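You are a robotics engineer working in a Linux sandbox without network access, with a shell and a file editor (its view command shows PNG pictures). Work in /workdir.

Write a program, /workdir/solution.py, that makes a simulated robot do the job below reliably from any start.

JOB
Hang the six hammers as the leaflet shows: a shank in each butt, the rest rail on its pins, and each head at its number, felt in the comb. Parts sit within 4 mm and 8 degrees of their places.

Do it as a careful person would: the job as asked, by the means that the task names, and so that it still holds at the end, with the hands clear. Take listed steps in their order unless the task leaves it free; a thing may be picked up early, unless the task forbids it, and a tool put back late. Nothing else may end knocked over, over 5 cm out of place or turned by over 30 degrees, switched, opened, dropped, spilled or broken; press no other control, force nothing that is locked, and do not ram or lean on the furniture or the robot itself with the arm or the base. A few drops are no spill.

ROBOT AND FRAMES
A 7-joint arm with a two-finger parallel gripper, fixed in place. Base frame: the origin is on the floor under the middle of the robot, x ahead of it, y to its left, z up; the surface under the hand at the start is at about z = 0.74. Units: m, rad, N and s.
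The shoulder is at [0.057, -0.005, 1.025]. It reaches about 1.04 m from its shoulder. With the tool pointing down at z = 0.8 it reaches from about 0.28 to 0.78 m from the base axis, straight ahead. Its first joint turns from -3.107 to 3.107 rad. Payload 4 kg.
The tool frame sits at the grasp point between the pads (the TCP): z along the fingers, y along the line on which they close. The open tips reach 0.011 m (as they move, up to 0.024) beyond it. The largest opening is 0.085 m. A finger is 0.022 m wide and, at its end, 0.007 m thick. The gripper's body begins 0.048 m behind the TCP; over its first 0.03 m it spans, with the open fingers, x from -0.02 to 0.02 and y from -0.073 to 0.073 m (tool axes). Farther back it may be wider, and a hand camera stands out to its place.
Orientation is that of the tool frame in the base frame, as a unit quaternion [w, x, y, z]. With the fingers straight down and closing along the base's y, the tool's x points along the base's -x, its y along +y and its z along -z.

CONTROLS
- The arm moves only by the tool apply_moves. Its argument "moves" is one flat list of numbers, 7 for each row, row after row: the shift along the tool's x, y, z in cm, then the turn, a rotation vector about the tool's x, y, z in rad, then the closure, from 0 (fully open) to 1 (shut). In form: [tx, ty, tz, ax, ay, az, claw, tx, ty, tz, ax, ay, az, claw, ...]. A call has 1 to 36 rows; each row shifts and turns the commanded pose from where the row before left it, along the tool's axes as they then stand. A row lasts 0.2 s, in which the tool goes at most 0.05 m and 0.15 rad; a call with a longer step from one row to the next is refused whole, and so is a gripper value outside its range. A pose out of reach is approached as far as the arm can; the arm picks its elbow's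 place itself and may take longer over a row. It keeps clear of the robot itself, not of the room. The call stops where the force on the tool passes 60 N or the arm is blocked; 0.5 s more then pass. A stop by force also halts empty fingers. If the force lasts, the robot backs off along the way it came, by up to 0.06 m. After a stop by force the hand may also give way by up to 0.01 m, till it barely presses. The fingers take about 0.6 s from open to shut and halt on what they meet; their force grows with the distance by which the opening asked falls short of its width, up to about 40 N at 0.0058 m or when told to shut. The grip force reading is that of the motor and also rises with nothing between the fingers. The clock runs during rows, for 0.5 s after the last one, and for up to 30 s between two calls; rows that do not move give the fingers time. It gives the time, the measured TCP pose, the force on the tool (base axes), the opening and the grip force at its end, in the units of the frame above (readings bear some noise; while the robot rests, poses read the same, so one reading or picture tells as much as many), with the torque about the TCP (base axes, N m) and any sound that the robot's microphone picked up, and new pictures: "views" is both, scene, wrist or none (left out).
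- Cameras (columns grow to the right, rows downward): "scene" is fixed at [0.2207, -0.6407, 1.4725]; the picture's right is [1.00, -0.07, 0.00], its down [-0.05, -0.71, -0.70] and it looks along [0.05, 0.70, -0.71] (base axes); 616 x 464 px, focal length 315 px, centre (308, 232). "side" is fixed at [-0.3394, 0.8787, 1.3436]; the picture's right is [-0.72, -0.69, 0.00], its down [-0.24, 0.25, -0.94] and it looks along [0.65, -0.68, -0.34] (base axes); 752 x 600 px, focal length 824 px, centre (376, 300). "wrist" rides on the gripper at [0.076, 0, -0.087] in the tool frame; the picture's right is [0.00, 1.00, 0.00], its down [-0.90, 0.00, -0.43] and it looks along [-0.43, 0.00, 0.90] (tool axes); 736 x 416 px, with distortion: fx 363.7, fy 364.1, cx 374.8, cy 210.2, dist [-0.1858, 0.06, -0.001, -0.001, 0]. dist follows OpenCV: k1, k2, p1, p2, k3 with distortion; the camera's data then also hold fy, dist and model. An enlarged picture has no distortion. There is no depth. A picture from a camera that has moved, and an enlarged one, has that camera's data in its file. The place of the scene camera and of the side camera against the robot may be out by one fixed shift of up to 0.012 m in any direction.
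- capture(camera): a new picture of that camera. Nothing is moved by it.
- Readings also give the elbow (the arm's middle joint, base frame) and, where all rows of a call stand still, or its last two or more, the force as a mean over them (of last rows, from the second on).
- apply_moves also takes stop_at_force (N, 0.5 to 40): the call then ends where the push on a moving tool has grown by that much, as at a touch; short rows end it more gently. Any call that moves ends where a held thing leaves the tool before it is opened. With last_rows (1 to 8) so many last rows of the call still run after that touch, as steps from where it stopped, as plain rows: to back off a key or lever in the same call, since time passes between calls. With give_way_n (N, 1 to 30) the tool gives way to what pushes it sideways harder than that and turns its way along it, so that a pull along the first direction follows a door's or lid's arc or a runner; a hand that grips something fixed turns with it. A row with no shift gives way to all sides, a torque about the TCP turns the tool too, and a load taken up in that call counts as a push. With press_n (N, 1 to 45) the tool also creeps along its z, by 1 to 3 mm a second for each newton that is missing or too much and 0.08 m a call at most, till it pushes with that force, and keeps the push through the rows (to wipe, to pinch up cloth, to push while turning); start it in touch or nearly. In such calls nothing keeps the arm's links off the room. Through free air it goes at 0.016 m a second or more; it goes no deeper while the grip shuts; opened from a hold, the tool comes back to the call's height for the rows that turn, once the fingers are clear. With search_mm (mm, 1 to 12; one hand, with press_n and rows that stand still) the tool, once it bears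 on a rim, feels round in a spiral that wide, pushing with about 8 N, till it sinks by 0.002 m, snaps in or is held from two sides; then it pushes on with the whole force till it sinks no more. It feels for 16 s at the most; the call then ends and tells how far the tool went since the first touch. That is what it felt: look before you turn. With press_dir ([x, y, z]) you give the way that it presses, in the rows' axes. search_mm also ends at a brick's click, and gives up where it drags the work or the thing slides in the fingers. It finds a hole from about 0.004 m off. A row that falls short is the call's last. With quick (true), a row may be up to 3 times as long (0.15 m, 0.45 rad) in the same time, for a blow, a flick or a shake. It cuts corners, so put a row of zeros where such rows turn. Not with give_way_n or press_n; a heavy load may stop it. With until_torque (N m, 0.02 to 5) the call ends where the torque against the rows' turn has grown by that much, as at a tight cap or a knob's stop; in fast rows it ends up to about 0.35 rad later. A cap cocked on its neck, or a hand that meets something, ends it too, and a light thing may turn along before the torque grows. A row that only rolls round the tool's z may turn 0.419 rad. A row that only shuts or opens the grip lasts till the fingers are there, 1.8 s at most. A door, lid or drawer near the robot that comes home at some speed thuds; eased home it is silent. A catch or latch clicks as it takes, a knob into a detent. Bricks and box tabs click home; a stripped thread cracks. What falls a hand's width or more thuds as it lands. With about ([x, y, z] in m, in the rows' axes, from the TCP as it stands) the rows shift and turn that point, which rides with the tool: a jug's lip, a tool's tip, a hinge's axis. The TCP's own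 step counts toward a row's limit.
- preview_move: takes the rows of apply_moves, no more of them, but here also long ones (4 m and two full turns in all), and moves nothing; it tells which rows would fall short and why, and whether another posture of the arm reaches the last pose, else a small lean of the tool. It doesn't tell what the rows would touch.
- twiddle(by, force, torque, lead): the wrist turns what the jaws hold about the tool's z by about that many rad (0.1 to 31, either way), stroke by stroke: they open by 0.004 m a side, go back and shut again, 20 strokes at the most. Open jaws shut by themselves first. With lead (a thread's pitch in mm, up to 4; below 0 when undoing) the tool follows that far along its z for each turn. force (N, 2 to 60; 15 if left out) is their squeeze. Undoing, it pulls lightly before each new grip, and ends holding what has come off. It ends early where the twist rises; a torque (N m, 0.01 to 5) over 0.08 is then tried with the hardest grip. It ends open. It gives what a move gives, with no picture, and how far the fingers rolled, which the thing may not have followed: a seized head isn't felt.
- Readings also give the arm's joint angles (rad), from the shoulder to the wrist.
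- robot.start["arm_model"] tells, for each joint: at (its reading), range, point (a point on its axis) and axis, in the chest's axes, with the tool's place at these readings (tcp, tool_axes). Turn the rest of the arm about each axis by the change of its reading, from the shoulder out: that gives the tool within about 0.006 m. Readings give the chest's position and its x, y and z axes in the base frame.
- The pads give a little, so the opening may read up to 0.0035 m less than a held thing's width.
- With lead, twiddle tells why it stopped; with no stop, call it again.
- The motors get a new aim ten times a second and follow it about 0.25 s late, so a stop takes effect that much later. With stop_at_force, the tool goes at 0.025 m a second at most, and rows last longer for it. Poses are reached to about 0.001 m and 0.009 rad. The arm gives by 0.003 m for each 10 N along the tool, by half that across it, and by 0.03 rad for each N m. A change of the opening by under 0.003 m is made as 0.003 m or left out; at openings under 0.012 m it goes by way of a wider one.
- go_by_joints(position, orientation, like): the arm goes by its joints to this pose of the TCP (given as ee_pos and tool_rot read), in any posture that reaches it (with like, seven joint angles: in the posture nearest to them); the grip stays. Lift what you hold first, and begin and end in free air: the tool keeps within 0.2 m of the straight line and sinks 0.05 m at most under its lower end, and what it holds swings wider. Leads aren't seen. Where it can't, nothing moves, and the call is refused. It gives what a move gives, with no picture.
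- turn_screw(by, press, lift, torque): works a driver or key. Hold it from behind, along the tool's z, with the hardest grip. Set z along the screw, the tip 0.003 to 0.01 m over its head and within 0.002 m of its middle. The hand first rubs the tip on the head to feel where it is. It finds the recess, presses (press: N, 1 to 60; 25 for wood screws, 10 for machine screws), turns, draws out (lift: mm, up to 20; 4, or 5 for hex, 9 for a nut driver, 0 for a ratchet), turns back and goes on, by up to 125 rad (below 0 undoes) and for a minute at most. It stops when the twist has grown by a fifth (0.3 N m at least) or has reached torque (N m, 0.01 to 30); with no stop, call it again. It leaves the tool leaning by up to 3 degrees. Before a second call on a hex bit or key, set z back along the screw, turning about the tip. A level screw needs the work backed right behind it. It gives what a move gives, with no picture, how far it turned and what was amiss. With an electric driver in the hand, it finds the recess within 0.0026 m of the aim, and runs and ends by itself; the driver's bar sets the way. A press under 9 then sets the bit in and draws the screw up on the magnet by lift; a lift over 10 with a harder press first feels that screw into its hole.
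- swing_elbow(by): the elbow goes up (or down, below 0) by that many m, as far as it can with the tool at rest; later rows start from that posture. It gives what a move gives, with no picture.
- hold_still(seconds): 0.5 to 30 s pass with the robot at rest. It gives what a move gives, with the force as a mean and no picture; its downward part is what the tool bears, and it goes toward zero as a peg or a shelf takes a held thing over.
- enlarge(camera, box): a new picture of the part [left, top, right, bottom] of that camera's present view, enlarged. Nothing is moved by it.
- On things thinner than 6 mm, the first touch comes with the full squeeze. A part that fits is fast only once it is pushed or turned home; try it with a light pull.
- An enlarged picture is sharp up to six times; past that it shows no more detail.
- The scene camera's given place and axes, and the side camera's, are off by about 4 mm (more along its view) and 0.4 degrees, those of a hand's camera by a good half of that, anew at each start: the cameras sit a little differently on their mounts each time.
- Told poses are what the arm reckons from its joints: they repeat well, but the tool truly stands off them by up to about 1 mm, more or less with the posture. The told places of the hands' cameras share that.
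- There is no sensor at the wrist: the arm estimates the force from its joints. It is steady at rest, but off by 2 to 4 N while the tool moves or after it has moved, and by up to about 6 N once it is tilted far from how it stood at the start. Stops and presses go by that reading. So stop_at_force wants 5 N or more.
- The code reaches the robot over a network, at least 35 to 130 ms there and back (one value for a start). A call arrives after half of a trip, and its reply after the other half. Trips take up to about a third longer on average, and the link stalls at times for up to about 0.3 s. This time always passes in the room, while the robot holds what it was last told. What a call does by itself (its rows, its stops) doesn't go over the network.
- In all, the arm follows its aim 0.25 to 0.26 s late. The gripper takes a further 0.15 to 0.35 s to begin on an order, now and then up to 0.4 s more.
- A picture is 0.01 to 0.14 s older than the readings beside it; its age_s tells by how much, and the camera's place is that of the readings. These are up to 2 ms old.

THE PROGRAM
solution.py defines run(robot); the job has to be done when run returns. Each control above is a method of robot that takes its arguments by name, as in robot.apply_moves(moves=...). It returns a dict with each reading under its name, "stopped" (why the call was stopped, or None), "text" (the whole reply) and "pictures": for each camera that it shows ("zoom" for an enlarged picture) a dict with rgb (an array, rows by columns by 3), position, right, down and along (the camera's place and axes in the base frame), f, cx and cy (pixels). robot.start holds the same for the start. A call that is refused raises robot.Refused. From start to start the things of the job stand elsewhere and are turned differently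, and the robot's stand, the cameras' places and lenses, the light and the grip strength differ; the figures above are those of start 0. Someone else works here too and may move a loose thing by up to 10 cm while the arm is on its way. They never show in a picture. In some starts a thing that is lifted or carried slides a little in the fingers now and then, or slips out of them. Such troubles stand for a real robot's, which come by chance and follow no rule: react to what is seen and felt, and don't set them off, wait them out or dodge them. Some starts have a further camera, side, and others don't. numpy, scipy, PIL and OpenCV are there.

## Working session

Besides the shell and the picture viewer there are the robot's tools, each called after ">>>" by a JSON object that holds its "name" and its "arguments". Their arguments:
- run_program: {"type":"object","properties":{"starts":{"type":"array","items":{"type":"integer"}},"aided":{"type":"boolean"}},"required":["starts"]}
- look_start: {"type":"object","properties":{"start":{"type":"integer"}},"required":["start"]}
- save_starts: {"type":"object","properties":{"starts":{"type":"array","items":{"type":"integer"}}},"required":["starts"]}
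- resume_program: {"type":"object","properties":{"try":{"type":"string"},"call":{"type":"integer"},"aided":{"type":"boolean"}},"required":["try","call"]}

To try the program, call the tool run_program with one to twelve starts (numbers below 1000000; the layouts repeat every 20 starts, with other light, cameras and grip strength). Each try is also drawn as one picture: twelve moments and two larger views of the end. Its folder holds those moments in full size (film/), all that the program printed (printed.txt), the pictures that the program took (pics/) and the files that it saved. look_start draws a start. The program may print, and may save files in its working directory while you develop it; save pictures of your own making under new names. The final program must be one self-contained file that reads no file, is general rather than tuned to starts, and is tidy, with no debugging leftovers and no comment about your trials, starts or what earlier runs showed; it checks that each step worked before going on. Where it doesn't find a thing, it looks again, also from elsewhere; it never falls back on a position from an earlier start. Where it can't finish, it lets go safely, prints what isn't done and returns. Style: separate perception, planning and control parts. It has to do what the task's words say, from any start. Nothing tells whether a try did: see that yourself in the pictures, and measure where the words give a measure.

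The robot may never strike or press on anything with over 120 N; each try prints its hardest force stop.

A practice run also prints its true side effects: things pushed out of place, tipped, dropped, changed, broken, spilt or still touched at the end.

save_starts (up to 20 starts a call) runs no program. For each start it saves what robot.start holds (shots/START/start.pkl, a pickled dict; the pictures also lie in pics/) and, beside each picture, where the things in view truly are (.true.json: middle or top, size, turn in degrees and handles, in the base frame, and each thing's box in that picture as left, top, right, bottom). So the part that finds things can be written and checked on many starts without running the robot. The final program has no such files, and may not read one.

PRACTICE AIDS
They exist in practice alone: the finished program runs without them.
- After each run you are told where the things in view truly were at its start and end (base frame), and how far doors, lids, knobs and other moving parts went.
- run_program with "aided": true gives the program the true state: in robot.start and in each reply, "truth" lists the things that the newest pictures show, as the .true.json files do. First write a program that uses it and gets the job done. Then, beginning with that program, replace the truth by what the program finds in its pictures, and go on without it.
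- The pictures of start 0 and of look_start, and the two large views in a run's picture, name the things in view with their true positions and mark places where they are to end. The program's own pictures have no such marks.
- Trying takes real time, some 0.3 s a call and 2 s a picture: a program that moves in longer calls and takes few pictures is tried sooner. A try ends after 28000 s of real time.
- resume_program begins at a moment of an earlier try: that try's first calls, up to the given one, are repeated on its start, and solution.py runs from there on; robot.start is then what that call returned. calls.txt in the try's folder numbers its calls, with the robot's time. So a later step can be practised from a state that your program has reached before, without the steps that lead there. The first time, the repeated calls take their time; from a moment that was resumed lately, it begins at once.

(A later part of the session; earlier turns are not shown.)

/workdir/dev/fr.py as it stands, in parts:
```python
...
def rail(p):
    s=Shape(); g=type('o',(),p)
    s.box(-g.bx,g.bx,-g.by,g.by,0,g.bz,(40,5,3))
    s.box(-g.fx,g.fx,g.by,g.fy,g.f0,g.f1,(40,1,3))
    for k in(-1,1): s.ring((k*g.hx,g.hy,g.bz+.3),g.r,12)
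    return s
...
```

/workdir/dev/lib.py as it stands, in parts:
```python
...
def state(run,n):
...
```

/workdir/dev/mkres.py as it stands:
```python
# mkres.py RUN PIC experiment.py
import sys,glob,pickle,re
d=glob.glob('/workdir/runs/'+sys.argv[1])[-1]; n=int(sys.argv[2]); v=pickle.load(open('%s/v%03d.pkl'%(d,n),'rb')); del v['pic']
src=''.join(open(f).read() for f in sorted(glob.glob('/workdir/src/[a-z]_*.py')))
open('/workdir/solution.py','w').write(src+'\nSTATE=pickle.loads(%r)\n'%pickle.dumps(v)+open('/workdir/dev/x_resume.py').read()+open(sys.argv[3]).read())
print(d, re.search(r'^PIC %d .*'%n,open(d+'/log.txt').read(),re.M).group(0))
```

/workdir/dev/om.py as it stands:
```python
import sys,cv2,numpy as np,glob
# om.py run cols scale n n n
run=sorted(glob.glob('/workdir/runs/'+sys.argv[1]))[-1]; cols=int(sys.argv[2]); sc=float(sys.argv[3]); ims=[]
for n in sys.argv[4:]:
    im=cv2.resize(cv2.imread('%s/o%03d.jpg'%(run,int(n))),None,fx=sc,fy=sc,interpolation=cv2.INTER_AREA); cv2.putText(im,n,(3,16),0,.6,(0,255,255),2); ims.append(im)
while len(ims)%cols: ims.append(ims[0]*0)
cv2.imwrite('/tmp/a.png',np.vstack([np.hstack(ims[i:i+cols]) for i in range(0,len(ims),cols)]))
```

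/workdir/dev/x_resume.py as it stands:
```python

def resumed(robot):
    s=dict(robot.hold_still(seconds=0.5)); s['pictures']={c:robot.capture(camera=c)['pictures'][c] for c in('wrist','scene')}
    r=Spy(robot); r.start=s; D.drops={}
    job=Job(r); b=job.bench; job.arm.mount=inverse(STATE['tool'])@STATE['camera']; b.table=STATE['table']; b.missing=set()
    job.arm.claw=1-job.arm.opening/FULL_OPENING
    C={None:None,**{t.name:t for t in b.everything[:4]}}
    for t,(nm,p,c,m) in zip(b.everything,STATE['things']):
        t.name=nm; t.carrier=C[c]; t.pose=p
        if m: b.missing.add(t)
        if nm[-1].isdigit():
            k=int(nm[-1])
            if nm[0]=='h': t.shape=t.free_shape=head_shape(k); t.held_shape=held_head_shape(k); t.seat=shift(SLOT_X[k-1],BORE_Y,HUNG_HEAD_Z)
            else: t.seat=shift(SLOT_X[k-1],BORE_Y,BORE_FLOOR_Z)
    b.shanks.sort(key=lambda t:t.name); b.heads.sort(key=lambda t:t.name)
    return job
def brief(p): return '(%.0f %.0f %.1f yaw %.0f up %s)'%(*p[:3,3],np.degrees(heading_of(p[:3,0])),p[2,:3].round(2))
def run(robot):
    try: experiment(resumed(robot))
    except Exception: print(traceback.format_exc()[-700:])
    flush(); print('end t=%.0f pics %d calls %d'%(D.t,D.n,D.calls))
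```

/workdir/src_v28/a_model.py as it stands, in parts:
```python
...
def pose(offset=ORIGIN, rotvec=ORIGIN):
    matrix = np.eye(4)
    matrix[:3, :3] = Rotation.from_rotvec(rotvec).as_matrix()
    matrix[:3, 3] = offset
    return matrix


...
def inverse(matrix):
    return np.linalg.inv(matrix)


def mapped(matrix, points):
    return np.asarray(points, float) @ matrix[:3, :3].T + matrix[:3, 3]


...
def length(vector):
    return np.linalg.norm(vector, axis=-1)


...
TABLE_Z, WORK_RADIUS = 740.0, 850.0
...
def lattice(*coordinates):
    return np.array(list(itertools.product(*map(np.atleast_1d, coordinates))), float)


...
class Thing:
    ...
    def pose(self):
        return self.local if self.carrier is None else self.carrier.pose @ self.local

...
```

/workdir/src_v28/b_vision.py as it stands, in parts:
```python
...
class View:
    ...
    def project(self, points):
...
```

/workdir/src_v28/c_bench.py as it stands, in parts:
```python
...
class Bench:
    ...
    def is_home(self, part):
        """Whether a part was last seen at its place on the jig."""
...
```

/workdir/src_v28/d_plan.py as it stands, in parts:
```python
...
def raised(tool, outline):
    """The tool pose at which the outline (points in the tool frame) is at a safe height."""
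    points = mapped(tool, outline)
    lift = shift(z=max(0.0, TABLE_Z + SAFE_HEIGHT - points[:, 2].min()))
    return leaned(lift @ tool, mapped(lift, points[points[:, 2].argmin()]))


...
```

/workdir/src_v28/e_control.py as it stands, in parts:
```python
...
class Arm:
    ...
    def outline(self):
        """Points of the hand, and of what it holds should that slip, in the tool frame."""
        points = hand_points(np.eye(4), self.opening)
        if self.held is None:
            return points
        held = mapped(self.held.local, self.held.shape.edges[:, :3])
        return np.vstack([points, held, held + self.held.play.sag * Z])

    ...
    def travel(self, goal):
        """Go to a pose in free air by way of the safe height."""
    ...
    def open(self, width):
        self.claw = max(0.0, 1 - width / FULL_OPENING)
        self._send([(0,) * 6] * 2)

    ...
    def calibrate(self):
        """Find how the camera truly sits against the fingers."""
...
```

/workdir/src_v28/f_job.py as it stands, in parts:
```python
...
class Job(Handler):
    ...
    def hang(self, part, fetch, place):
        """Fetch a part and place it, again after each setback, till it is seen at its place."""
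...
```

```bash
cd /workdir && cat src/a_model.py
```

```text
"""Hang six piano hammers on their jig: the shanks, the rest rail, then the heads by number.

The parts of the program, in order: geometry, models of the things, perception (the models'
edges are fitted to wrist pictures), planning (grips and waypoints), control, and the job.
Lengths are in mm and angles in rad; a pose is a 4 x 4 matrix.
"""
import collections
import contextlib
import functools
import itertools

import cv2
import numpy as np
from scipy.ndimage import gaussian_filter1d
from scipy.optimize import linear_sum_assignment
from scipy.spatial import ConvexHull
from scipy.spatial.transform import Rotation

# ======================================================================================
# Geometry
# ======================================================================================

X, Y, Z = np.eye(3)
ORIGIN = np.zeros(3)
DEGREE = np.pi / 180


def pose(offset=ORIGIN, rotvec=ORIGIN):
    matrix = np.eye(4)
    matrix[:3, :3] = Rotation.from_rotvec(rotvec).as_matrix()
    matrix[:3, 3] = offset
    return matrix


def shift(x=0.0, y=0.0, z=0.0):
    matrix = np.eye(4)
    matrix[:3, 3] = x, y, z
    return matrix


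def turn(axis, angle, about=ORIGIN):
    return pose(about, np.multiply(axis, angle)) @ shift(*np.negative(about))


def inverse(matrix):
    return np.linalg.inv(matrix)


def mapped(matrix, points):
    return np.asarray(points, float) @ matrix[:3, :3].T + matrix[:3, 3]


def rotvec_of(matrix):
    return Rotation.from_matrix(matrix[:3, :3]).as_rotvec()


def length(vector):
    return np.linalg.norm(vector, axis=-1)


def unit(vector):
    return vector / np.maximum(length(vector), 1e-9)[..., None]


def wrapped(angle):
    return (angle + np.pi) % (2 * np.pi) - np.pi


def heading_of(vector):
    return np.arctan2(vector[1], vector[0])


def angle_between(a, b):
    return np.arccos(np.clip(unit(a) @ unit(b), -1, 1))


def ramp(value, low, high):
    return np.clip((value - low) / (high - low), 0, 1)


# ======================================================================================
# Models. The x axis of jig, rack, heads and rail runs along the row from hammer 1 to 6;
# y points to the felt side. Jig, rack and stand have their origins on the table.
# ======================================================================================

TABLE_Z, WORK_RADIUS = 740.0, 850.0
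SLOT_PITCH = 32.0
SLOT_X = SLOT_PITCH * (np.arange(6) - 2.5)
BORE_Y, BORE_MOUTH_Z, BORE_FLOOR_Z = -5.0, 90.0, 73.5
PIN_X, PIN_Y, PIN_TOP_Z, CHEEK_TOP_Z = 115.0, -20.75, 138.0, 118.0
SHANK_LENGTH, SHANK_RADIUS = 105.0, 2.75
STAND_HOLES = [(x, y) for y in (-24.0, 24.0) for x in (-40.0, 0.0, 40.0)]
STAND_TOP_Z, STAND_FLOOR_Z = 30.6, 10.0
RACK_PEG_Y, RACK_HEAD_Z = -22.5, 40.2
TAIL_HALF, TAIL_END_Y, FELT_Y, FELT_TIP_Y, HUNG_HEAD_Z = 5.2, -12.0, 20.0, 65.0, 177.0
FELT_PROFILE = [(28.5, 0.77), (36.5, 0.935), (41.5, 0.98), (46.5, 0.95), (54.5, 0.745),
                (61.5, 0.39), (FELT_TIP_Y, 0)]
HEAD_MIDDLE_Y = (TAIL_END_Y + FELT_TIP_Y) / 2
RAIL_HALF_LENGTH, RAIL_HALF, RAIL_WIDTH, RAIL_MIDDLE_Y = 127.9, 8.0, 19.7, 1.9
PAD_LENGTH, PAD_HALF_WIDTH, PAD_THICKNESS, FULL_OPENING = 35.0, 11.0, 6.56, 85.2


class Shape:
    """A rigid model: points on its edges, the convex solids that fill it, coloured spots."""

    def __init__(self, spacing):
        self.spacing = spacing
        # Each row: point, tangent, radius (of a rod's outline), weight, depth of plain colour.
        self.edges = np.zeros((0, 9))
        self.solids = np.zeros((0, 14, 4))  # bounding planes, normals outward
        self.colour = "pale"  # of the solids that are added next
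        self.blocks = []  # (colour, corners) of each solid
        self.spots = []  # (colour, height, points in plan) while it stands on the table
        self.core = []  # (colour, points) that show their colour however it lies
        self.spine = np.eye(4)  # a frame at its middle, with x along its length

    def _add(self, points, tangents, radius, weight=None, plain=0.0):
        weight = weight or min(1.0, np.sqrt(4 / len(points)))
        rest = np.tile([radius, weight, plain], (len(points), 1))
        rows = np.hstack([points, np.broadcast_to(tangents, points.shape), rest])
        self.edges = np.vstack([self.edges, rows])

    def line(self, start, end, radius=0.0, weight=None):
        along = np.subtract(end, start, dtype=float)
        count = max(2, int(length(along) / self.spacing))
        parts = np.arange(1, count + 1) / (count + 1)
        self._add(start + np.outer(parts, along), unit(along), radius, weight)

    def path(self, corners):
        for start, end in zip(corners, corners[1:]):
            self.line(start, end)

    def loop(self, corners):
        self.path(corners + corners[:1])

    def ring(self, centre, radius, degrees=range(0, 360, 30), weight=None, plain=0.0):
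        angles = np.array(degrees) * DEGREE
        outward = np.column_stack([np.cos(angles), np.sin(angles), 0 * angles])
        self._add(centre + radius * outward, np.cross(Z, outward), 0.0, weight, plain)

    def solid(self, corners):
        planes = np.unique(ConvexHull(np.array(corners, float)).equations.round(5), axis=0)
        padded = np.resize(planes, self.solids.shape[1:])
        self.solids = np.concatenate([self.solids, padded[None]])
        self.blocks.append((self.colour, corners))

    def prism(self, x_range, profile):
        """A convex profile in (y, z), drawn out along x."""
        near, far = ([(x, y, z) for y, z in profile] for x in x_range)
        self.solid(near + far)
        self.loop(near)
        self.loop(far)
        for start, end in zip(near, far):
            self.line(start, end)

    def box(self, x_range, y_range, z_range):
        (y0, y1), (z0, z1) = y_range, z_range
        self.prism(x_range, [(y0, z0), (y1, z0), (y1, z1), (y0, z1)])

    def rod(self, x, y, z_range, radius):
        for side in (-radius, radius):
            self.line((x, y, z_range[0]), (x, y, z_range[1]), side)
        angles = np.arange(8) * np.pi / 4
        self.solid([(x + radius * np.cos(a), y + radius * np.sin(a), z)
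                    for a in angles for z in z_range])

    def comb(self, half_length, y_range, z_range, floors):
        """A bar with a notch for each head."""
        (y0, y1), (z0, z1) = y_range, z_range
        ends = np.r_[-half_length, np.add.outer(SLOT_X, [-7.15, 7.15]).ravel(), half_length]
        for left, right in ends.reshape(-1, 2):
            self.solid(lattice((left, right), y_range, z_range))
            self.loop([(left, y0, z1), (right, y0, z1), (right, y1, z1), (left, y1, z1)])
        for x, floor in zip(SLOT_X, floors):
            self.solid(lattice((x - 8, x + 8), y_range, (z0, floor)))
        for y in y_range:
            self.line((-half_length, y, z0), (half_length, y, z0))

    def paint(self, colour, z, xs, ys):
        self.spots.append((colour, z, lattice(xs, ys)))

    def dye(self, colour, *points):
        self.core.append((colour, np.vstack(points)))

    def surround(self, half_x, half_y):
        """The table that shows all round a thing that stands by itself."""
        self.paint("table", 0, np.linspace(-half_x, half_x, 9), (-half_y, half_y))
        self.paint("table", 0, (-half_x, half_x), np.linspace(-half_y, half_y, 7)[1:-1])


def both(half, centre=0.0):
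    return centre - half, centre + half


def lattice(*coordinates):
    return np.array(list(itertools.product(*map(np.atleast_1d, coordinates))), float)


def jig_shape():
    shape = Shape(5.0)
    shape.box(both(139.7), both(74.7), (0, 23.2))
    for side in (-1, 1):
        cheek = both(4.5, side * PIN_X)
        shape.prism(cheek, [(-54.7, 23.2), (64.3, 23.2), (46.7, 117.9), (-31.9, 117.9)])
        shape.prism(cheek, [(18.1, 117.9), (46.7, 117.9), (46.7, 174.9), (28.8, 174.9)])
        shape.rod(side * PIN_X, PIN_Y, (CHEEK_TOP_Z, PIN_TOP_Z - 3), 2.0)
    shape.box(both(110.5), (11.2, 32.9), (60, 81.9))
    shape.comb(110.5, (30.15, 45.25), (147.7, 175.9), 160.9 + 1.58 * np.arange(6))
    for x in SLOT_X:
        shape.box(both(6.0, x), (-11.9, 2.1), (75.3, 90.2))
        shape.ring((x, BORE_Y, 90.1), 4.0)
        shape.box(both(4.8, x), (-44.5, -36.1), (55, 76.0))
    shape.paint("pale", 23, np.linspace(-130, 130, 9), np.linspace(-66, 66, 5))
    shape.paint("pale", 82, np.linspace(-100, 100, 7), (22,))
    shape.paint("pale", 165, np.linspace(-104, 104, 14), (38,))
    shape.surround(155, 90)
    return shape


def stand_shape():
    shape = Shape(4.0)
    shape.colour = "dark"
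    shape.box(both(59.8), both(44.8), (0, STAND_TOP_Z))
    shape.paint("dark", STAND_TOP_Z, np.linspace(-53, 53, 6), np.linspace(-38, 38, 5))
    shape.surround(78, 63)
    return shape


def rack_shape():
    shape = Shape(4.0)
    shape.comb(98.8, (12.3, 27.4), (19.0, 39.3), [24.0] * 6)
    for x in SLOT_X:
        shape.rod(x, RACK_PEG_Y, (19.0, RACK_HEAD_Z + 1.5), SHANK_RADIUS)
    shape.colour = "dark"
    shape.box(both(104.4), both(46.85), (0, 19.0))
    shape.paint("dark", 19, np.linspace(-96, 96, 13), (-41, -28, -15))
    shape.paint("pale", 39, np.linspace(-96, 96, 7), (16, 23))
    shape.surround(120, 62)
    return shape


def shank_shape():
    """The origin is at the middle of the lower end; z runs along the shank."""
    shape = Shape(3.0)
    shape.rod(0, 0, (0.8, SHANK_LENGTH - 0.8), SHANK_RADIUS)
    shape.ring((0, 0, 0.8), SHANK_RADIUS)
    shape.ring((0, 0, SHANK_LENGTH - 0.8), SHANK_RADIUS)
    shape.dye("pale", lattice(0, 0, np.linspace(2, SHANK_LENGTH - 2, 15)))
    shape.spine = shift(z=SHANK_LENGTH / 2) @ turn(X, np.pi / 2) @ turn(Z, np.pi / 2)
    return shape


def held_shank_shape():
    """A shank as the camera, on its -y side, sees it in the fingers: its ends count the most."""
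    shape = Shape(5.0)
    shape.rod(0, 0, (0.8, SHANK_LENGTH - 0.8), SHANK_RADIUS)
    shape.ring((0, 0, 0.8), SHANK_RADIUS, range(210, 331, 15), 1.0, plain=4.0)
    shape.ring((0, 0, SHANK_LENGTH - 0.8), SHANK_RADIUS, range(30, 151, 15), 1.0)
    return shape


def felt_half(number):
    """Half the thickness of a head's felt; head 1 is the thickest."""
    return 16 - 1.6 * (number - 1)


def head_shape(number):
    """The origin is on the bore's axis, half way through the tail."""
    shape, half = Shape(2.0), felt_half(number)
    shape.colour = "dark"
    shape.box(both(TAIL_HALF), (TAIL_END_Y, FELT_Y), both(TAIL_HALF))
    shape.colour = "white"
    upper = np.array([(FELT_Y, max(5.4, 0.39 * half))] + [(y, z * half) for y, z in FELT_PROFILE])
    felt = np.vstack([upper, upper[-2::-1] * (1, -1)])
    core = (felt[2:-2] - (FELT_Y, 0)) * (0.767, 0.6) + (FELT_Y, 0)
    cover = (felt[1:-1] - (FELT_Y, 0)) * (0.92, 0.85) + (FELT_Y, 0)
    for side in (-1, 1):
        shape.path([(side * 5.25, y, z) for y, z in felt])
        shape.path([(side * 5.05, y, z) for y, z in core])
    shape.solid([(x, y, side * z) for x in both(5.25) for side in (-1, 1)
                 for y, z in upper[[0, 1, 3, 5, 6, 7]]])
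    shape.dye("white", [(0, y, z) for y, z in cover])
    shape.dye("dark", lattice(0, np.linspace(TAIL_END_Y + 2, FELT_Y - 2, 5), 0))
    shape.spine = shift(y=HEAD_MIDDLE_Y) @ turn(Z, np.pi / 2)
    return shape


def held_head_shape(number):
    """A head as the wrist camera sees it in the fingers: the edges across it count the most."""
    shape = head_shape(number)
    for y, z in ((TAIL_END_Y, -TAIL_HALF), (TAIL_END_Y, TAIL_HALF), (FELT_Y, TAIL_HALF)):
        shape.line((-TAIL_HALF, y, z), (TAIL_HALF, y, z), weight=1.5)
    shape.ring((0, 0, -TAIL_HALF), SHANK_RADIUS + 0.15, weight=1.0)
    return shape


def rail_shape():
    """The origin is at the middle of the wood; the holes run along z."""
    shape = Shape(4.0)
    shape.box(both(RAIL_HALF_LENGTH), both(7.9), both(RAIL_HALF))
    shape.colour = "green"
    shape.box(both(103.3), (7.9, 11.75), both(6.8))
    for x, z in itertools.product(both(PIN_X), both(RAIL_HALF)):
        shape.ring((x, 0, z), 2.25)
    shape.paint("pale", 12, np.linspace(-122, 122, 25), (-2, 2))
    shape.paint("table", 8, (-150, -144, -138, 138, 144, 150), (-3, 3))
    shape.surround(140, 30)
    shape.dye("pale", lattice(np.linspace(-124, 124, 9), -4, both(5)))
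    shape.dye("green", lattice(np.linspace(-100, 100, 6), 10.3, both(5)))
    return shape


def fingertip_depth(opening):
    """How far the fingertips reach beyond the tool's origin."""
    return np.sqrt(57.15 ** 2 - (opening / 2 - 5.2) ** 2) - 33


def pads_shape(opening):
    """The edges of the finger pads that the wrist camera sees, in the tool frame."""
    shape = Shape(2.0)
    tip, x = fingertip_depth(opening) - 1, PAD_HALF_WIDTH
    for side in (-1, 1):
        inner, seam, outer = side * (opening / 2 + np.array([0, 1.58, PAD_THICKNESS]))
        for edge_x, y in ((-x, inner), (x, inner), (x, seam), (x, outer)):
            shape.line((edge_x, y, tip - PAD_LENGTH), (edge_x, y, tip))
        shape.line((-x, inner, tip), (x, inner, tip))
        shape.line((x, inner, tip), (x, outer, tip))
        shape.line((x, seam, tip - PAD_LENGTH), (x, outer, tip - PAD_LENGTH))
    return shape


@functools.lru_cache(maxsize=None)
def gripper_shape(opening):
    """Fingers, linkage and palm in the tool frame."""
    shape = Shape(4.0)
    tip, inner = fingertip_depth(opening), opening / 2
    for side in (-1, 1):
        finger = [(inner, tip), (inner + 9, tip), (inner + 14, tip - 5), (inner + 14, tip - 42),
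                  (inner, tip - 42)]
        link = [(inner + 2, tip - 42), (inner + 19, tip - 40), (inner + 29, tip - 48),
                (max(68, inner + 31), -68), (60, -90), (min(inner + 2, 12), -70)]
        shape.prism(both(PAD_HALF_WIDTH), [(side * y, z) for y, z in finger])
        shape.prism(both(20), [(side * y, z) for y, z in link])
    shape.box(both(20), both(38), (-78, -48))
    return shape


def wrist_shape():
    """What stands behind the palm, the camera included, in the tool frame."""
    shape = Shape(10.0)
    shape.box(both(40), both(40), (-150, -72))
    shape.box((-62, -40), both(22), (-125, -80))
    shape.box((58, 98), both(18), (-120, -76))
    shape.box((40, 78), both(47), (-165, -138))
    shape.box(both(50), both(50), (-350, -150))
    return shape


def obstacle_shape():
    """Stands for something unseen that stopped the hand: a block in its wrist's place."""
    shape = Shape(5.0)
    shape.colour = None
    shape.box(both(10), both(10), (-120, -100))
    return shape


class Thing:
    """A shape at a pose, which is kept relative to whatever carries the thing."""

    def __init__(self, name, shape, local=None, carrier=None):
        self.name, self.shape, self.carrier = name, shape, carrier
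        self.local = np.eye(4) if local is None else local

    @property
    def pose(self):
        return self.local if self.carrier is None else self.carrier.pose @ self.local

    @pose.setter
    def pose(self, value):
        self.local = value if self.carrier is None else inverse(self.carrier.pose) @ value

    def hand_to(self, carrier):
        current = self.pose
        self.carrier = carrier
        self.pose = current

    def at(self, where):
        return Thing(self.name, self.shape, where)

    def points(self):
        return mapped(self.pose, self.shape.edges[:, :3])

    def distance_to(self, points):
        """A lower bound of each point's distance from the thing; negative inside."""
        planes = self.shape.solids
        local = mapped(inverse(self.pose), points)
        heights = np.tensordot(local, planes[..., :3], (1, 2)) + planes[..., 3]
        return heights.max(2).min(1)

    def hides(self, points, eye):
        """Which of the points cannot be seen from the eye for this thing."""
        planes, to_local = self.shape.solids, inverse(self.pose)
        local = mapped(to_local, points)
        height = np.tensordot(local, planes[..., :3], (1, 2)) + planes[..., 3] + 0.25
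        rise = np.tensordot(mapped(to_local, eye) - local, planes[..., :3], (1, 2))
        crossing = -height / np.where(np.abs(rise) < 1e-9, 1e-9, rise)
        enter = np.where(rise <= -1e-9, crossing, 0).max(2, initial=0)
        leave = np.where(rise > -1e-9, crossing, 1).min(2, initial=1)
        return (enter < leave).any(1)
```

```bash
cd /workdir && ls -d runs/*17 ; cat dev/x_512.py; d=$(ls -d runs/03*_start517 | tail -1); grep -n -A3 "== fetch_rail" $d/log.txt | cut -c1-150 | head; sed -n 195,226p runs/037_start617/calls.txt | awk '{printf "%s %s %s | ",$1,$2,$4}'
```

```text
runs/026_start217
runs/031_start417
runs/032_start517
runs/037_start617
def experiment(job):
    b=job.bench
    job.hang(b.rail,job.fetch_rail,job.place_rail); print('home',b.is_home(b.rail))
316:== fetch_rail the rail
317-  mv 2   [ 742.7 -194.6  953.2] F [-0.3 -1.4  0.6] op 36.0 S718 e0.7 q -0.15 1.08 0.80 0.45 -0.75 1.63 -2.57   
318-  mv 36   [ 701.8 -338.2  970.8] F [0.2 0.1 0.2] op 36.0 S712 e0.1 q -0.45 0.99 0.18 0.51 -0.17 1.45 2.35   
319-  mv 5   [ 696.9 -353.6  970.5] F [ 0.4 -0.6  1.3] op 36.0 S714 e0.0 q -0.49 1.00 0.10 0.49 -0.09 1.46 2.90   
195 267.4 enlarge | 196 267.6 enlarge | 197 271.6 apply_moves | 198 272.9 apply_moves | 199 275.5 apply_moves | 200 275.5 enlarge | 201 275.7 enlarge | 202 277.4 apply_moves | 203 285.1 apply_moves | 204 286.7 apply_moves | 205 286.7 capture | 206 287.8 apply_moves | 207 295.5 apply_moves | 208 296.9 apply_moves | 209 298.4 apply_moves | 210 298.5 capture | 211 300.5 apply_moves | 212 302.2 apply_moves | 213 305.0 apply_moves | 214 305.0 capture | 215 305.1 enlarge | 216 305.3 enlarge | 217 305.4 enlarge | 218 308.7 apply_moves | 219 308.8 capture | 220 316.6 apply_moves | 221 319.6 apply_moves | 222 319.6 capture | 223 321.3 apply_moves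 | 224 321.4 capture | 225 344.0 apply_moves | 226 345.9 apply_moves | 
```

```bash
cd /workdir && sed -n 316,326p runs/032_start517/log.txt | grep PIC; cat > dev/x_617.py <<'EOF'
def experiment(job):
    b=job.bench
    job.arm.travel(raised(job.arm.pose, job.arm.outline())); job.arm.open(40); print('cal',job.arm.calibrate())
    b.missing.add(b.rail)
    job.hang(b.rail,job.fetch_rail,job.place_rail); print('home',b.is_home(b.rail))
EOF
n=$(sed -n 316,330p runs/032_start517/log.txt | grep -m1 PIC | awk '{print $2}'); python dev/mkres.py 032_start517 $n dev/x_617.py
```

```text
PIC 46 f=363 t=234 call 169
PIC 47 f=363 t=246 call 174
/workdir/runs/032_start517 PIC 46 f=363 t=234 call 169
```

>>> {"name": "resume_program", "arguments": {"try": "037_start617", "call": 213}}

```text
start 617: the program ran to its end; ended at 561 s after 103 calls; force stops 0; side effects: none; picture: runs/038_start617/film.png
truly, at the start (base frame, m): hammer jig middle [0.741, -0.114, 0.828], turned -84.0 degrees; hammer shank middle [0.6, 0.149, 0.802], turned -84.0 degrees; felt hammer head middle [0.558, -0.142, 0.779], turned -87.0 degrees; hammer shank middle [0.647, 0.154, 0.802], turned -84.0 degrees; felt hammer head middle [0.564, -0.27, 0.779], turned -87.0 degrees; hammer shank middle [0.604, 0.11, 0.802], turned -84.0 degrees; felt hammer head middle [0.561, -0.206, 0.779], turned -87.0 degrees; hammer shank middle [0.651, 0.114, 0.802], turned -84.0 degrees; felt hammer head middle [0.557, -0.11, 0.779], turned -87.0 degrees; hammer shank middle [0.608, 0.07, 0.802], turned -84.0 degrees; felt hammer head middle [0.563, -0.238, 0.779], turned -87.0 degrees; hammer shank middle [0.655, 0.075, 0.802], turned -84.0 degrees; felt hammer head middle [0.56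, -0.174, 0.779], turned -87.0 degrees; hammer rest rail middle [0.747, -0.386, 0.748], turned 19.0 degrees; head rack middle [0.557, -0.19, 0.761], turned -87.0 degrees
truly, at the end (base frame, m): hammer jig middle [0.741, -0.114, 0.828], turned -84.0 degrees; hammer shank middle [0.734, -0.099, 0.866], turned -108.0 degrees; felt hammer head middle [0.558, -0.142, 0.779], turned -87.0 degrees; hammer shank middle [0.744, -0.194, 0.866], turned -115.0 degrees; felt hammer head middle [0.564, -0.27, 0.779], turned -87.0 degrees; hammer shank middle [0.731, -0.067, 0.866], turned -101.0 degrees; felt hammer head middle [0.561, -0.206, 0.779], turned -87.0 degrees; hammer shank middle [0.741, -0.163, 0.866], turned -108.0 degrees; felt hammer head middle [0.557, -0.11, 0.779], turned -87.0 degrees; hammer shank middle [0.727, -0.035, 0.866], turned 70.0 degrees; felt hammer head middle [0.563, -0.238, 0.779], turned -87.0 degrees; hammer shank middle [0.737, -0.131, 0.866], turned -103.0 degrees; felt hammer head middle [0.56, -0.174, 0.779], turned -87.0 degrees; hammer rest rail middle [0.806, -0.459, 0.748], turned 18.0 degrees
cal True
t=388 pic 13 call 36 setback: something is in the way of the rail
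t=478 pic 25 call 71 setback: something is in the way of the rail
t=561 pic 37 call 100 setback: cannot get at the rail
tion.py", line 2221, in experiment
    job.hang(b.rail,job.fetch_rail,job.place_rail); print('home',b.is_home(b.rail))
    ~~~~~~~~^^^^^^^^^^^^^^^^^^^^^^^^^^^^^^^^^^^^^^
  File "solution.py", line 2022, in hang
    fetch(part)
    ~~~~~^^^^^^
  File "solution.py", line 2136, in g
    try: return f(s,*a,**k)
                ~^^^^^^^^^^
  File "solution.py", line 1910, in fetch_rail
    return self.shift_part(rail, planner)
           ~~~~~~~~~~~~~~~^^^^^^^^^^^^^^^
  File "solution.py", line 2136, in g
    try: return f(s,*a,**k)
                ~^^^^^^^^^^
  File "solution.py", line 1815, in shift_part
    raise DeadEnd(f"cannot get at {part.name}")
<run_path>.DeadEnd: cannot get at the rail

end t=561 pics 37 calls 100
```

```bash
cd /workdir && grep -v -E "fit |loose|colour" runs/038_start617/log.txt | grep -A16 "== fetch_rail" | cut -c1-190 | head -48; python dev/om.py 038_start617 2 1.0 12 13 36 37
```

```text
== fetch_rail the rail
  mv 2   [ 763.5 -338.6  974.6] F [-0.9  0.1 -1.4] op 36.5 S715 e0.0 q -0.25 1.07 0.04 0.48 0.48 1.31 3.06   
  mv 36   [ 732.  -398.   968.4] F [ 0.  -0.3 -2. ] op 36.5 S705 e0.4 q -0.36 1.00 0.49 0.60 -0.34 1.21 -1.25   
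  mv 12   [ 722.5 -416.1  967.9] F [-1.5 -0.2 -0.6] op 36.5 S712 e0.5 q -0.43 1.04 0.61 0.53 -0.58 1.29 -2.63   
PIC 12 f=363 t=379 call 29
  mv 2   [ 722.6 -416.   968.1] F [-1.6 -0.3 -0.6] op 36.5 S712 e0.5 q -0.43 1.04 0.61 0.53 -0.58 1.29 -2.63   
  mv 8   [ 694.7 -492.1  965.2] F [-0.7 -0.5 -0.6] op 36.5 S714 e0.2 q -0.85 1.12 0.25 0.50 -0.94 1.30 -1.72   
  mv 5   [ 697.7 -494.   790.1] F [-0.8  0.  -0.3] op 36.5 S713 e0.1 q -0.85 1.35 0.21 0.51 -0.95 1.16 -1.61   
PIC 13 f=363 t=384 call 33
  mv 2   [ 698.6 -493.1  790.4] F [-0.9 -0.2 -0.2] op 36.5 S712 e0.1 q -0.85 1.35 0.21 0.51 -0.95 1.16 -1.61   
  mv 6 g [ 699.1 -492.9  782.2] F [-1.4  0.8  0.9] op 36.5 S710 e0.1 q -0.84 1.35 0.20 0.53 -0.95 1.13 -1.59  stopped in row 5: the force on the tool  
  mv 2   [ 697.6 -493.6  790. ] F [0.  0.5 0.5] op 36.5 S718 e0.1 q -0.85 1.38 0.21 0.45 -0.94 1.20 -1.65   
!! SETBACK something is in the way of the rail
== search the rail
  mv 6   [ 695.  -491.8  965.6] F [-0.2 -1.2 -1.1] op 36.5 S710 e0.1 q -0.86 1.11 0.20 0.54 -0.91 1.27 -1.69   
  mv 2   [ 695.6 -492.3  962.1] F [-0.2 -0.4 -0.8] op 36.5 S715 e0.1 q -0.86 1.13 0.20 0.48 -0.90 1.30 -1.73   
  mv 2   [ 695.6 -492.3  962.5] F [-0.2 -0.2 -1.2] op 85.1 S715 e0.1 q -0.86 1.13 0.20 0.48 -0.90 1.30 -1.73   
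--
== fetch_rail the rail
  mv 2   [ 762.9 -338.8  975.3] F [-0.3 -0.3 -0.9] op 36.5 S714 e0.1 q -0.26 1.07 -0.02 0.48 0.54 1.32 3.05   
  mv 36   [ 732.4 -396.9  970.2] F [-0.4 -0.5 -2.2] op 36.5 S706 e0.3 q -0.38 1.00 0.43 0.58 -0.28 1.22 -1.28   
  mv 12   [ 722.8 -415.9  967.4] F [-2.4 -0.1 -1.7] op 36.5 S712 e0.4 q -0.44 1.04 0.56 0.52 -0.53 1.29 -2.65   
PIC 24 f=363 t=468 call 64
  mv 2   [ 722.8 -416.1  967. ] F [-2.5  0.3 -1.9] op 36.5 S712 e0.4 q -0.44 1.04 0.56 0.52 -0.53 1.29 -2.65   
  mv 8   [ 695.1 -492.5  965.7] F [-0.8 -0.3 -0.2] op 36.5 S714 e0.1 q -0.87 1.12 0.15 0.48 -0.84 1.29 -1.75   
  mv 5   [ 697.5 -493.4  790.3] F [ 0.3  0.2 -1. ] op 36.5 S713 e0.0 q -0.87 1.35 0.12 0.50 -0.85 1.15 -1.63   
PIC 25 f=363 t=474 call 68
  mv 2   [ 699.  -493.2  791. ] F [ 0.   0.  -1.6] op 36.5 S714 e0.0 q -0.87 1.36 0.12 0.49 -0.85 1.15 -1.64   
  mv 7 g [ 700.1 -492.4  781.2] F [-0.6  2.4  0.3] op 35.9 S712 e0.0 q -0.86 1.36 0.12 0.51 -0.85 1.12 -1.63  stopped in row 6: the force on the tool  
  mv 2   [ 697.  -493.3  789.2] F [-0.8 -0.1 -1.8] op 36.5 S715 e0.0 q -0.87 1.37 0.11 0.48 -0.85 1.16 -1.65   
!! SETBACK something is in the way of the rail
== search the rail
  mv 6   [ 694.7 -492.3  965.5] F [-0.8 -0.6 -1. ] op 36.5 S714 e0.0 q -0.88 1.13 0.11 0.49 -0.82 1.28 -1.74   
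  mv 2   [ 694.7 -492.4  966. ] F [-0.5 -0.5 -1.2] op 85.1 S714 e0.0 q -0.88 1.13 0.11 0.49 -0.82 1.28 -1.74   
== find 
--
== fetch_rail the rail
  mv 2   [ 763.1 -338.5  974.9] F [ 0.3 -0.4 -1.8] op 36.5 S714 e0.1 q -0.27 1.07 -0.05 0.49 0.57 1.32 3.04   
  mv 36   [ 732.2 -398.7  970.1] F [ 0.1  1.7 -0.3] op 36.5 S707 e0.3 q -0.39 1.00 0.41 0.57 -0.25 1.22 -1.29   
  mv 12   [ 722.4 -417.5  968. ] F [-0.4 -0.2 -0.3] op 36.5 S713 e0.4 q -0.44 1.03 0.53 0.52 -0.51 1.29 -2.65   
PIC 36 f=363 t=551 call 97
== shift_part the rail 
  mv 36   [ 481.3 -174.7 1138. ] F [-0.2  0.8 -1.2] op 36.5 S605 e0.2 q -0.63 0.31 -0.36 1.22 0.13 1.56 1.71   
  mv 9   [ 426.8 -119.2 1176.3] F [-0.6  0.3 -0.4] op 36.5 S600 e0.2 q -0.73 0.21 -0.55 1.23 0.11 1.72 2.71   
PIC 37 f=363 t=561 call 100
!! SETBACK cannot get at the rail
```

View /tmp/a.png

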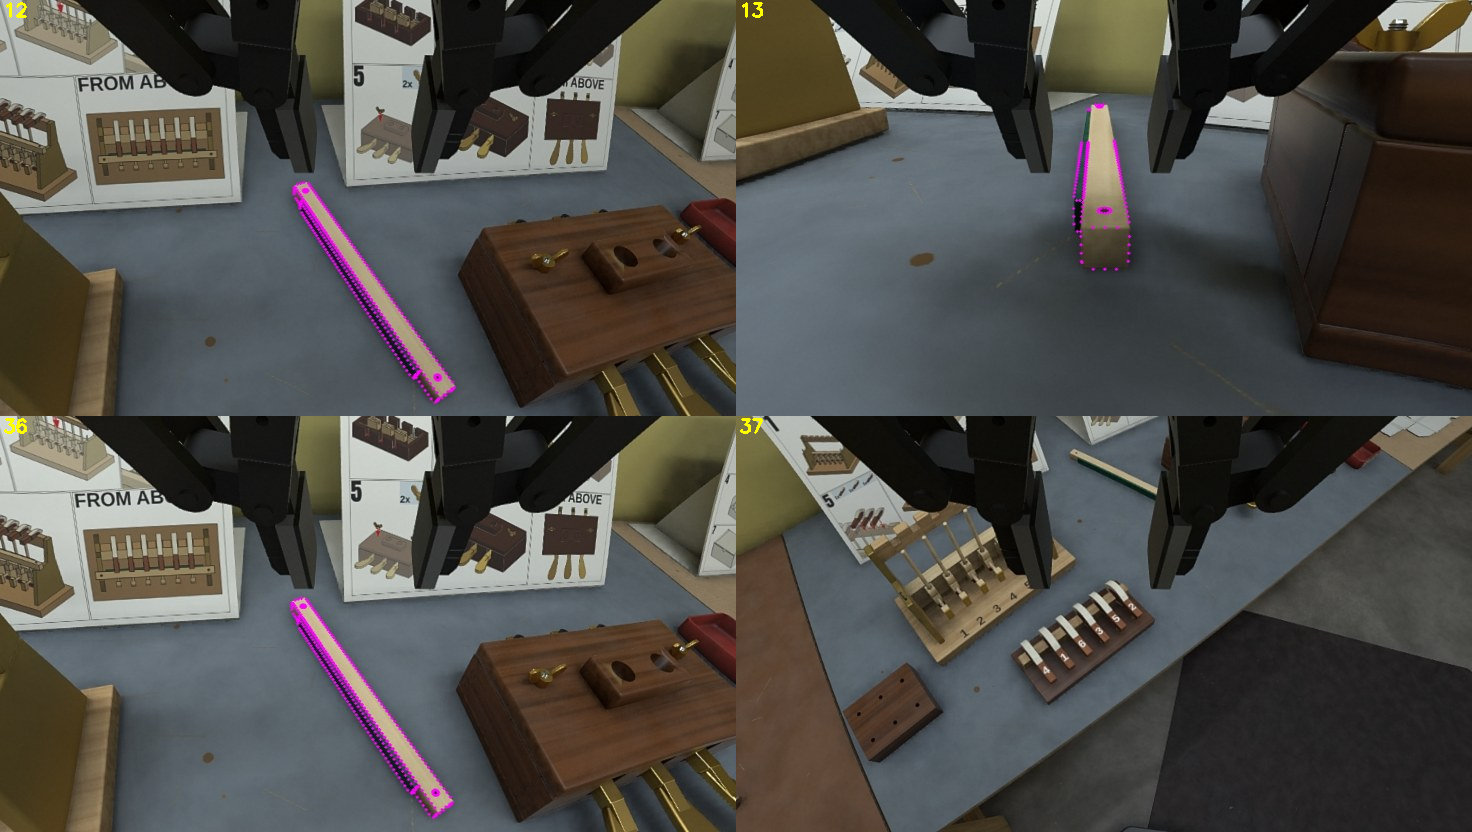

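```bash
cd /workdir && cat dev/rep.py && grep -n "def shows" -A16 src/b_vision.py && python - <<'EOF'
exec(open('/workdir/dev/lib.py').read())
b,hand,held,w,s,T=state('038_start617',13)
# box corners on the table, back-projected
def ground(u,z=TABLE_Z):
    best=None
    P=mapped(b.rail.pose,lattice(np.arange(-260,160,1.),np.arange(-160,0,1.),z-b.rail.pose[2,3]))
    px=w.project(P); i=length(px-u).argmin(); return mapped(inverse(b.rail.pose),P[i]), length(px-u).min()
for u in ((1305-736,355),(1263-736,185)): print(ground(np.array([735-u[0],415-u[1]])))
EOF
```

```text
def rep(path, *pairs):
    p='/workdir/src/'+path; s=open(p).read()
    for a,b in zip(pairs[::2],pairs[1::2]):
        assert s.count(a)==1, (s.count(a), a)
        s=s.replace(a,b)
    open(p,'w').write(s)
def cut(path, a, b, new):
    p='/workdir/src/'+path; s=open(p).read(); i=s.index(a); j=s.index(b,i) if b else len(s)
    open(p,'w').write(s[:i]+new+s[j:])
32:    def shows(self, points, scenery=()):
33-        pixels = self.project(points)
34-        shown = ((pixels > 5) & (pixels < self.size - 6)).all(1)
35-        for thing in [*self.blockers, *scenery]:
36-            if shown.any() and len(thing.shape.solids):
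37-                shown[shown] = ~thing.hides(points[shown], self.eye)
38-        return shown
39-
40-    def sample(self, pixels, image=None):
41-        """The picture at a two-dimensional array of pixel positions."""
42-        pixels = pixels.astype(np.float32)
43-        source = self.image if image is None else image
44-        return cv2.remap(source, pixels[..., 0], pixels[..., 1], cv2.INTER_CUBIC,
45-                         borderMode=cv2.BORDER_REPLICATE)
46-
47-
48-def told_camera(picture):
(array([-169.  ,  -51.  ,   -5.64]), np.float64(1.7904985582452684))
(array([-51.  , -89.  ,  -5.64]), np.float64(0.24727679193147148))
```

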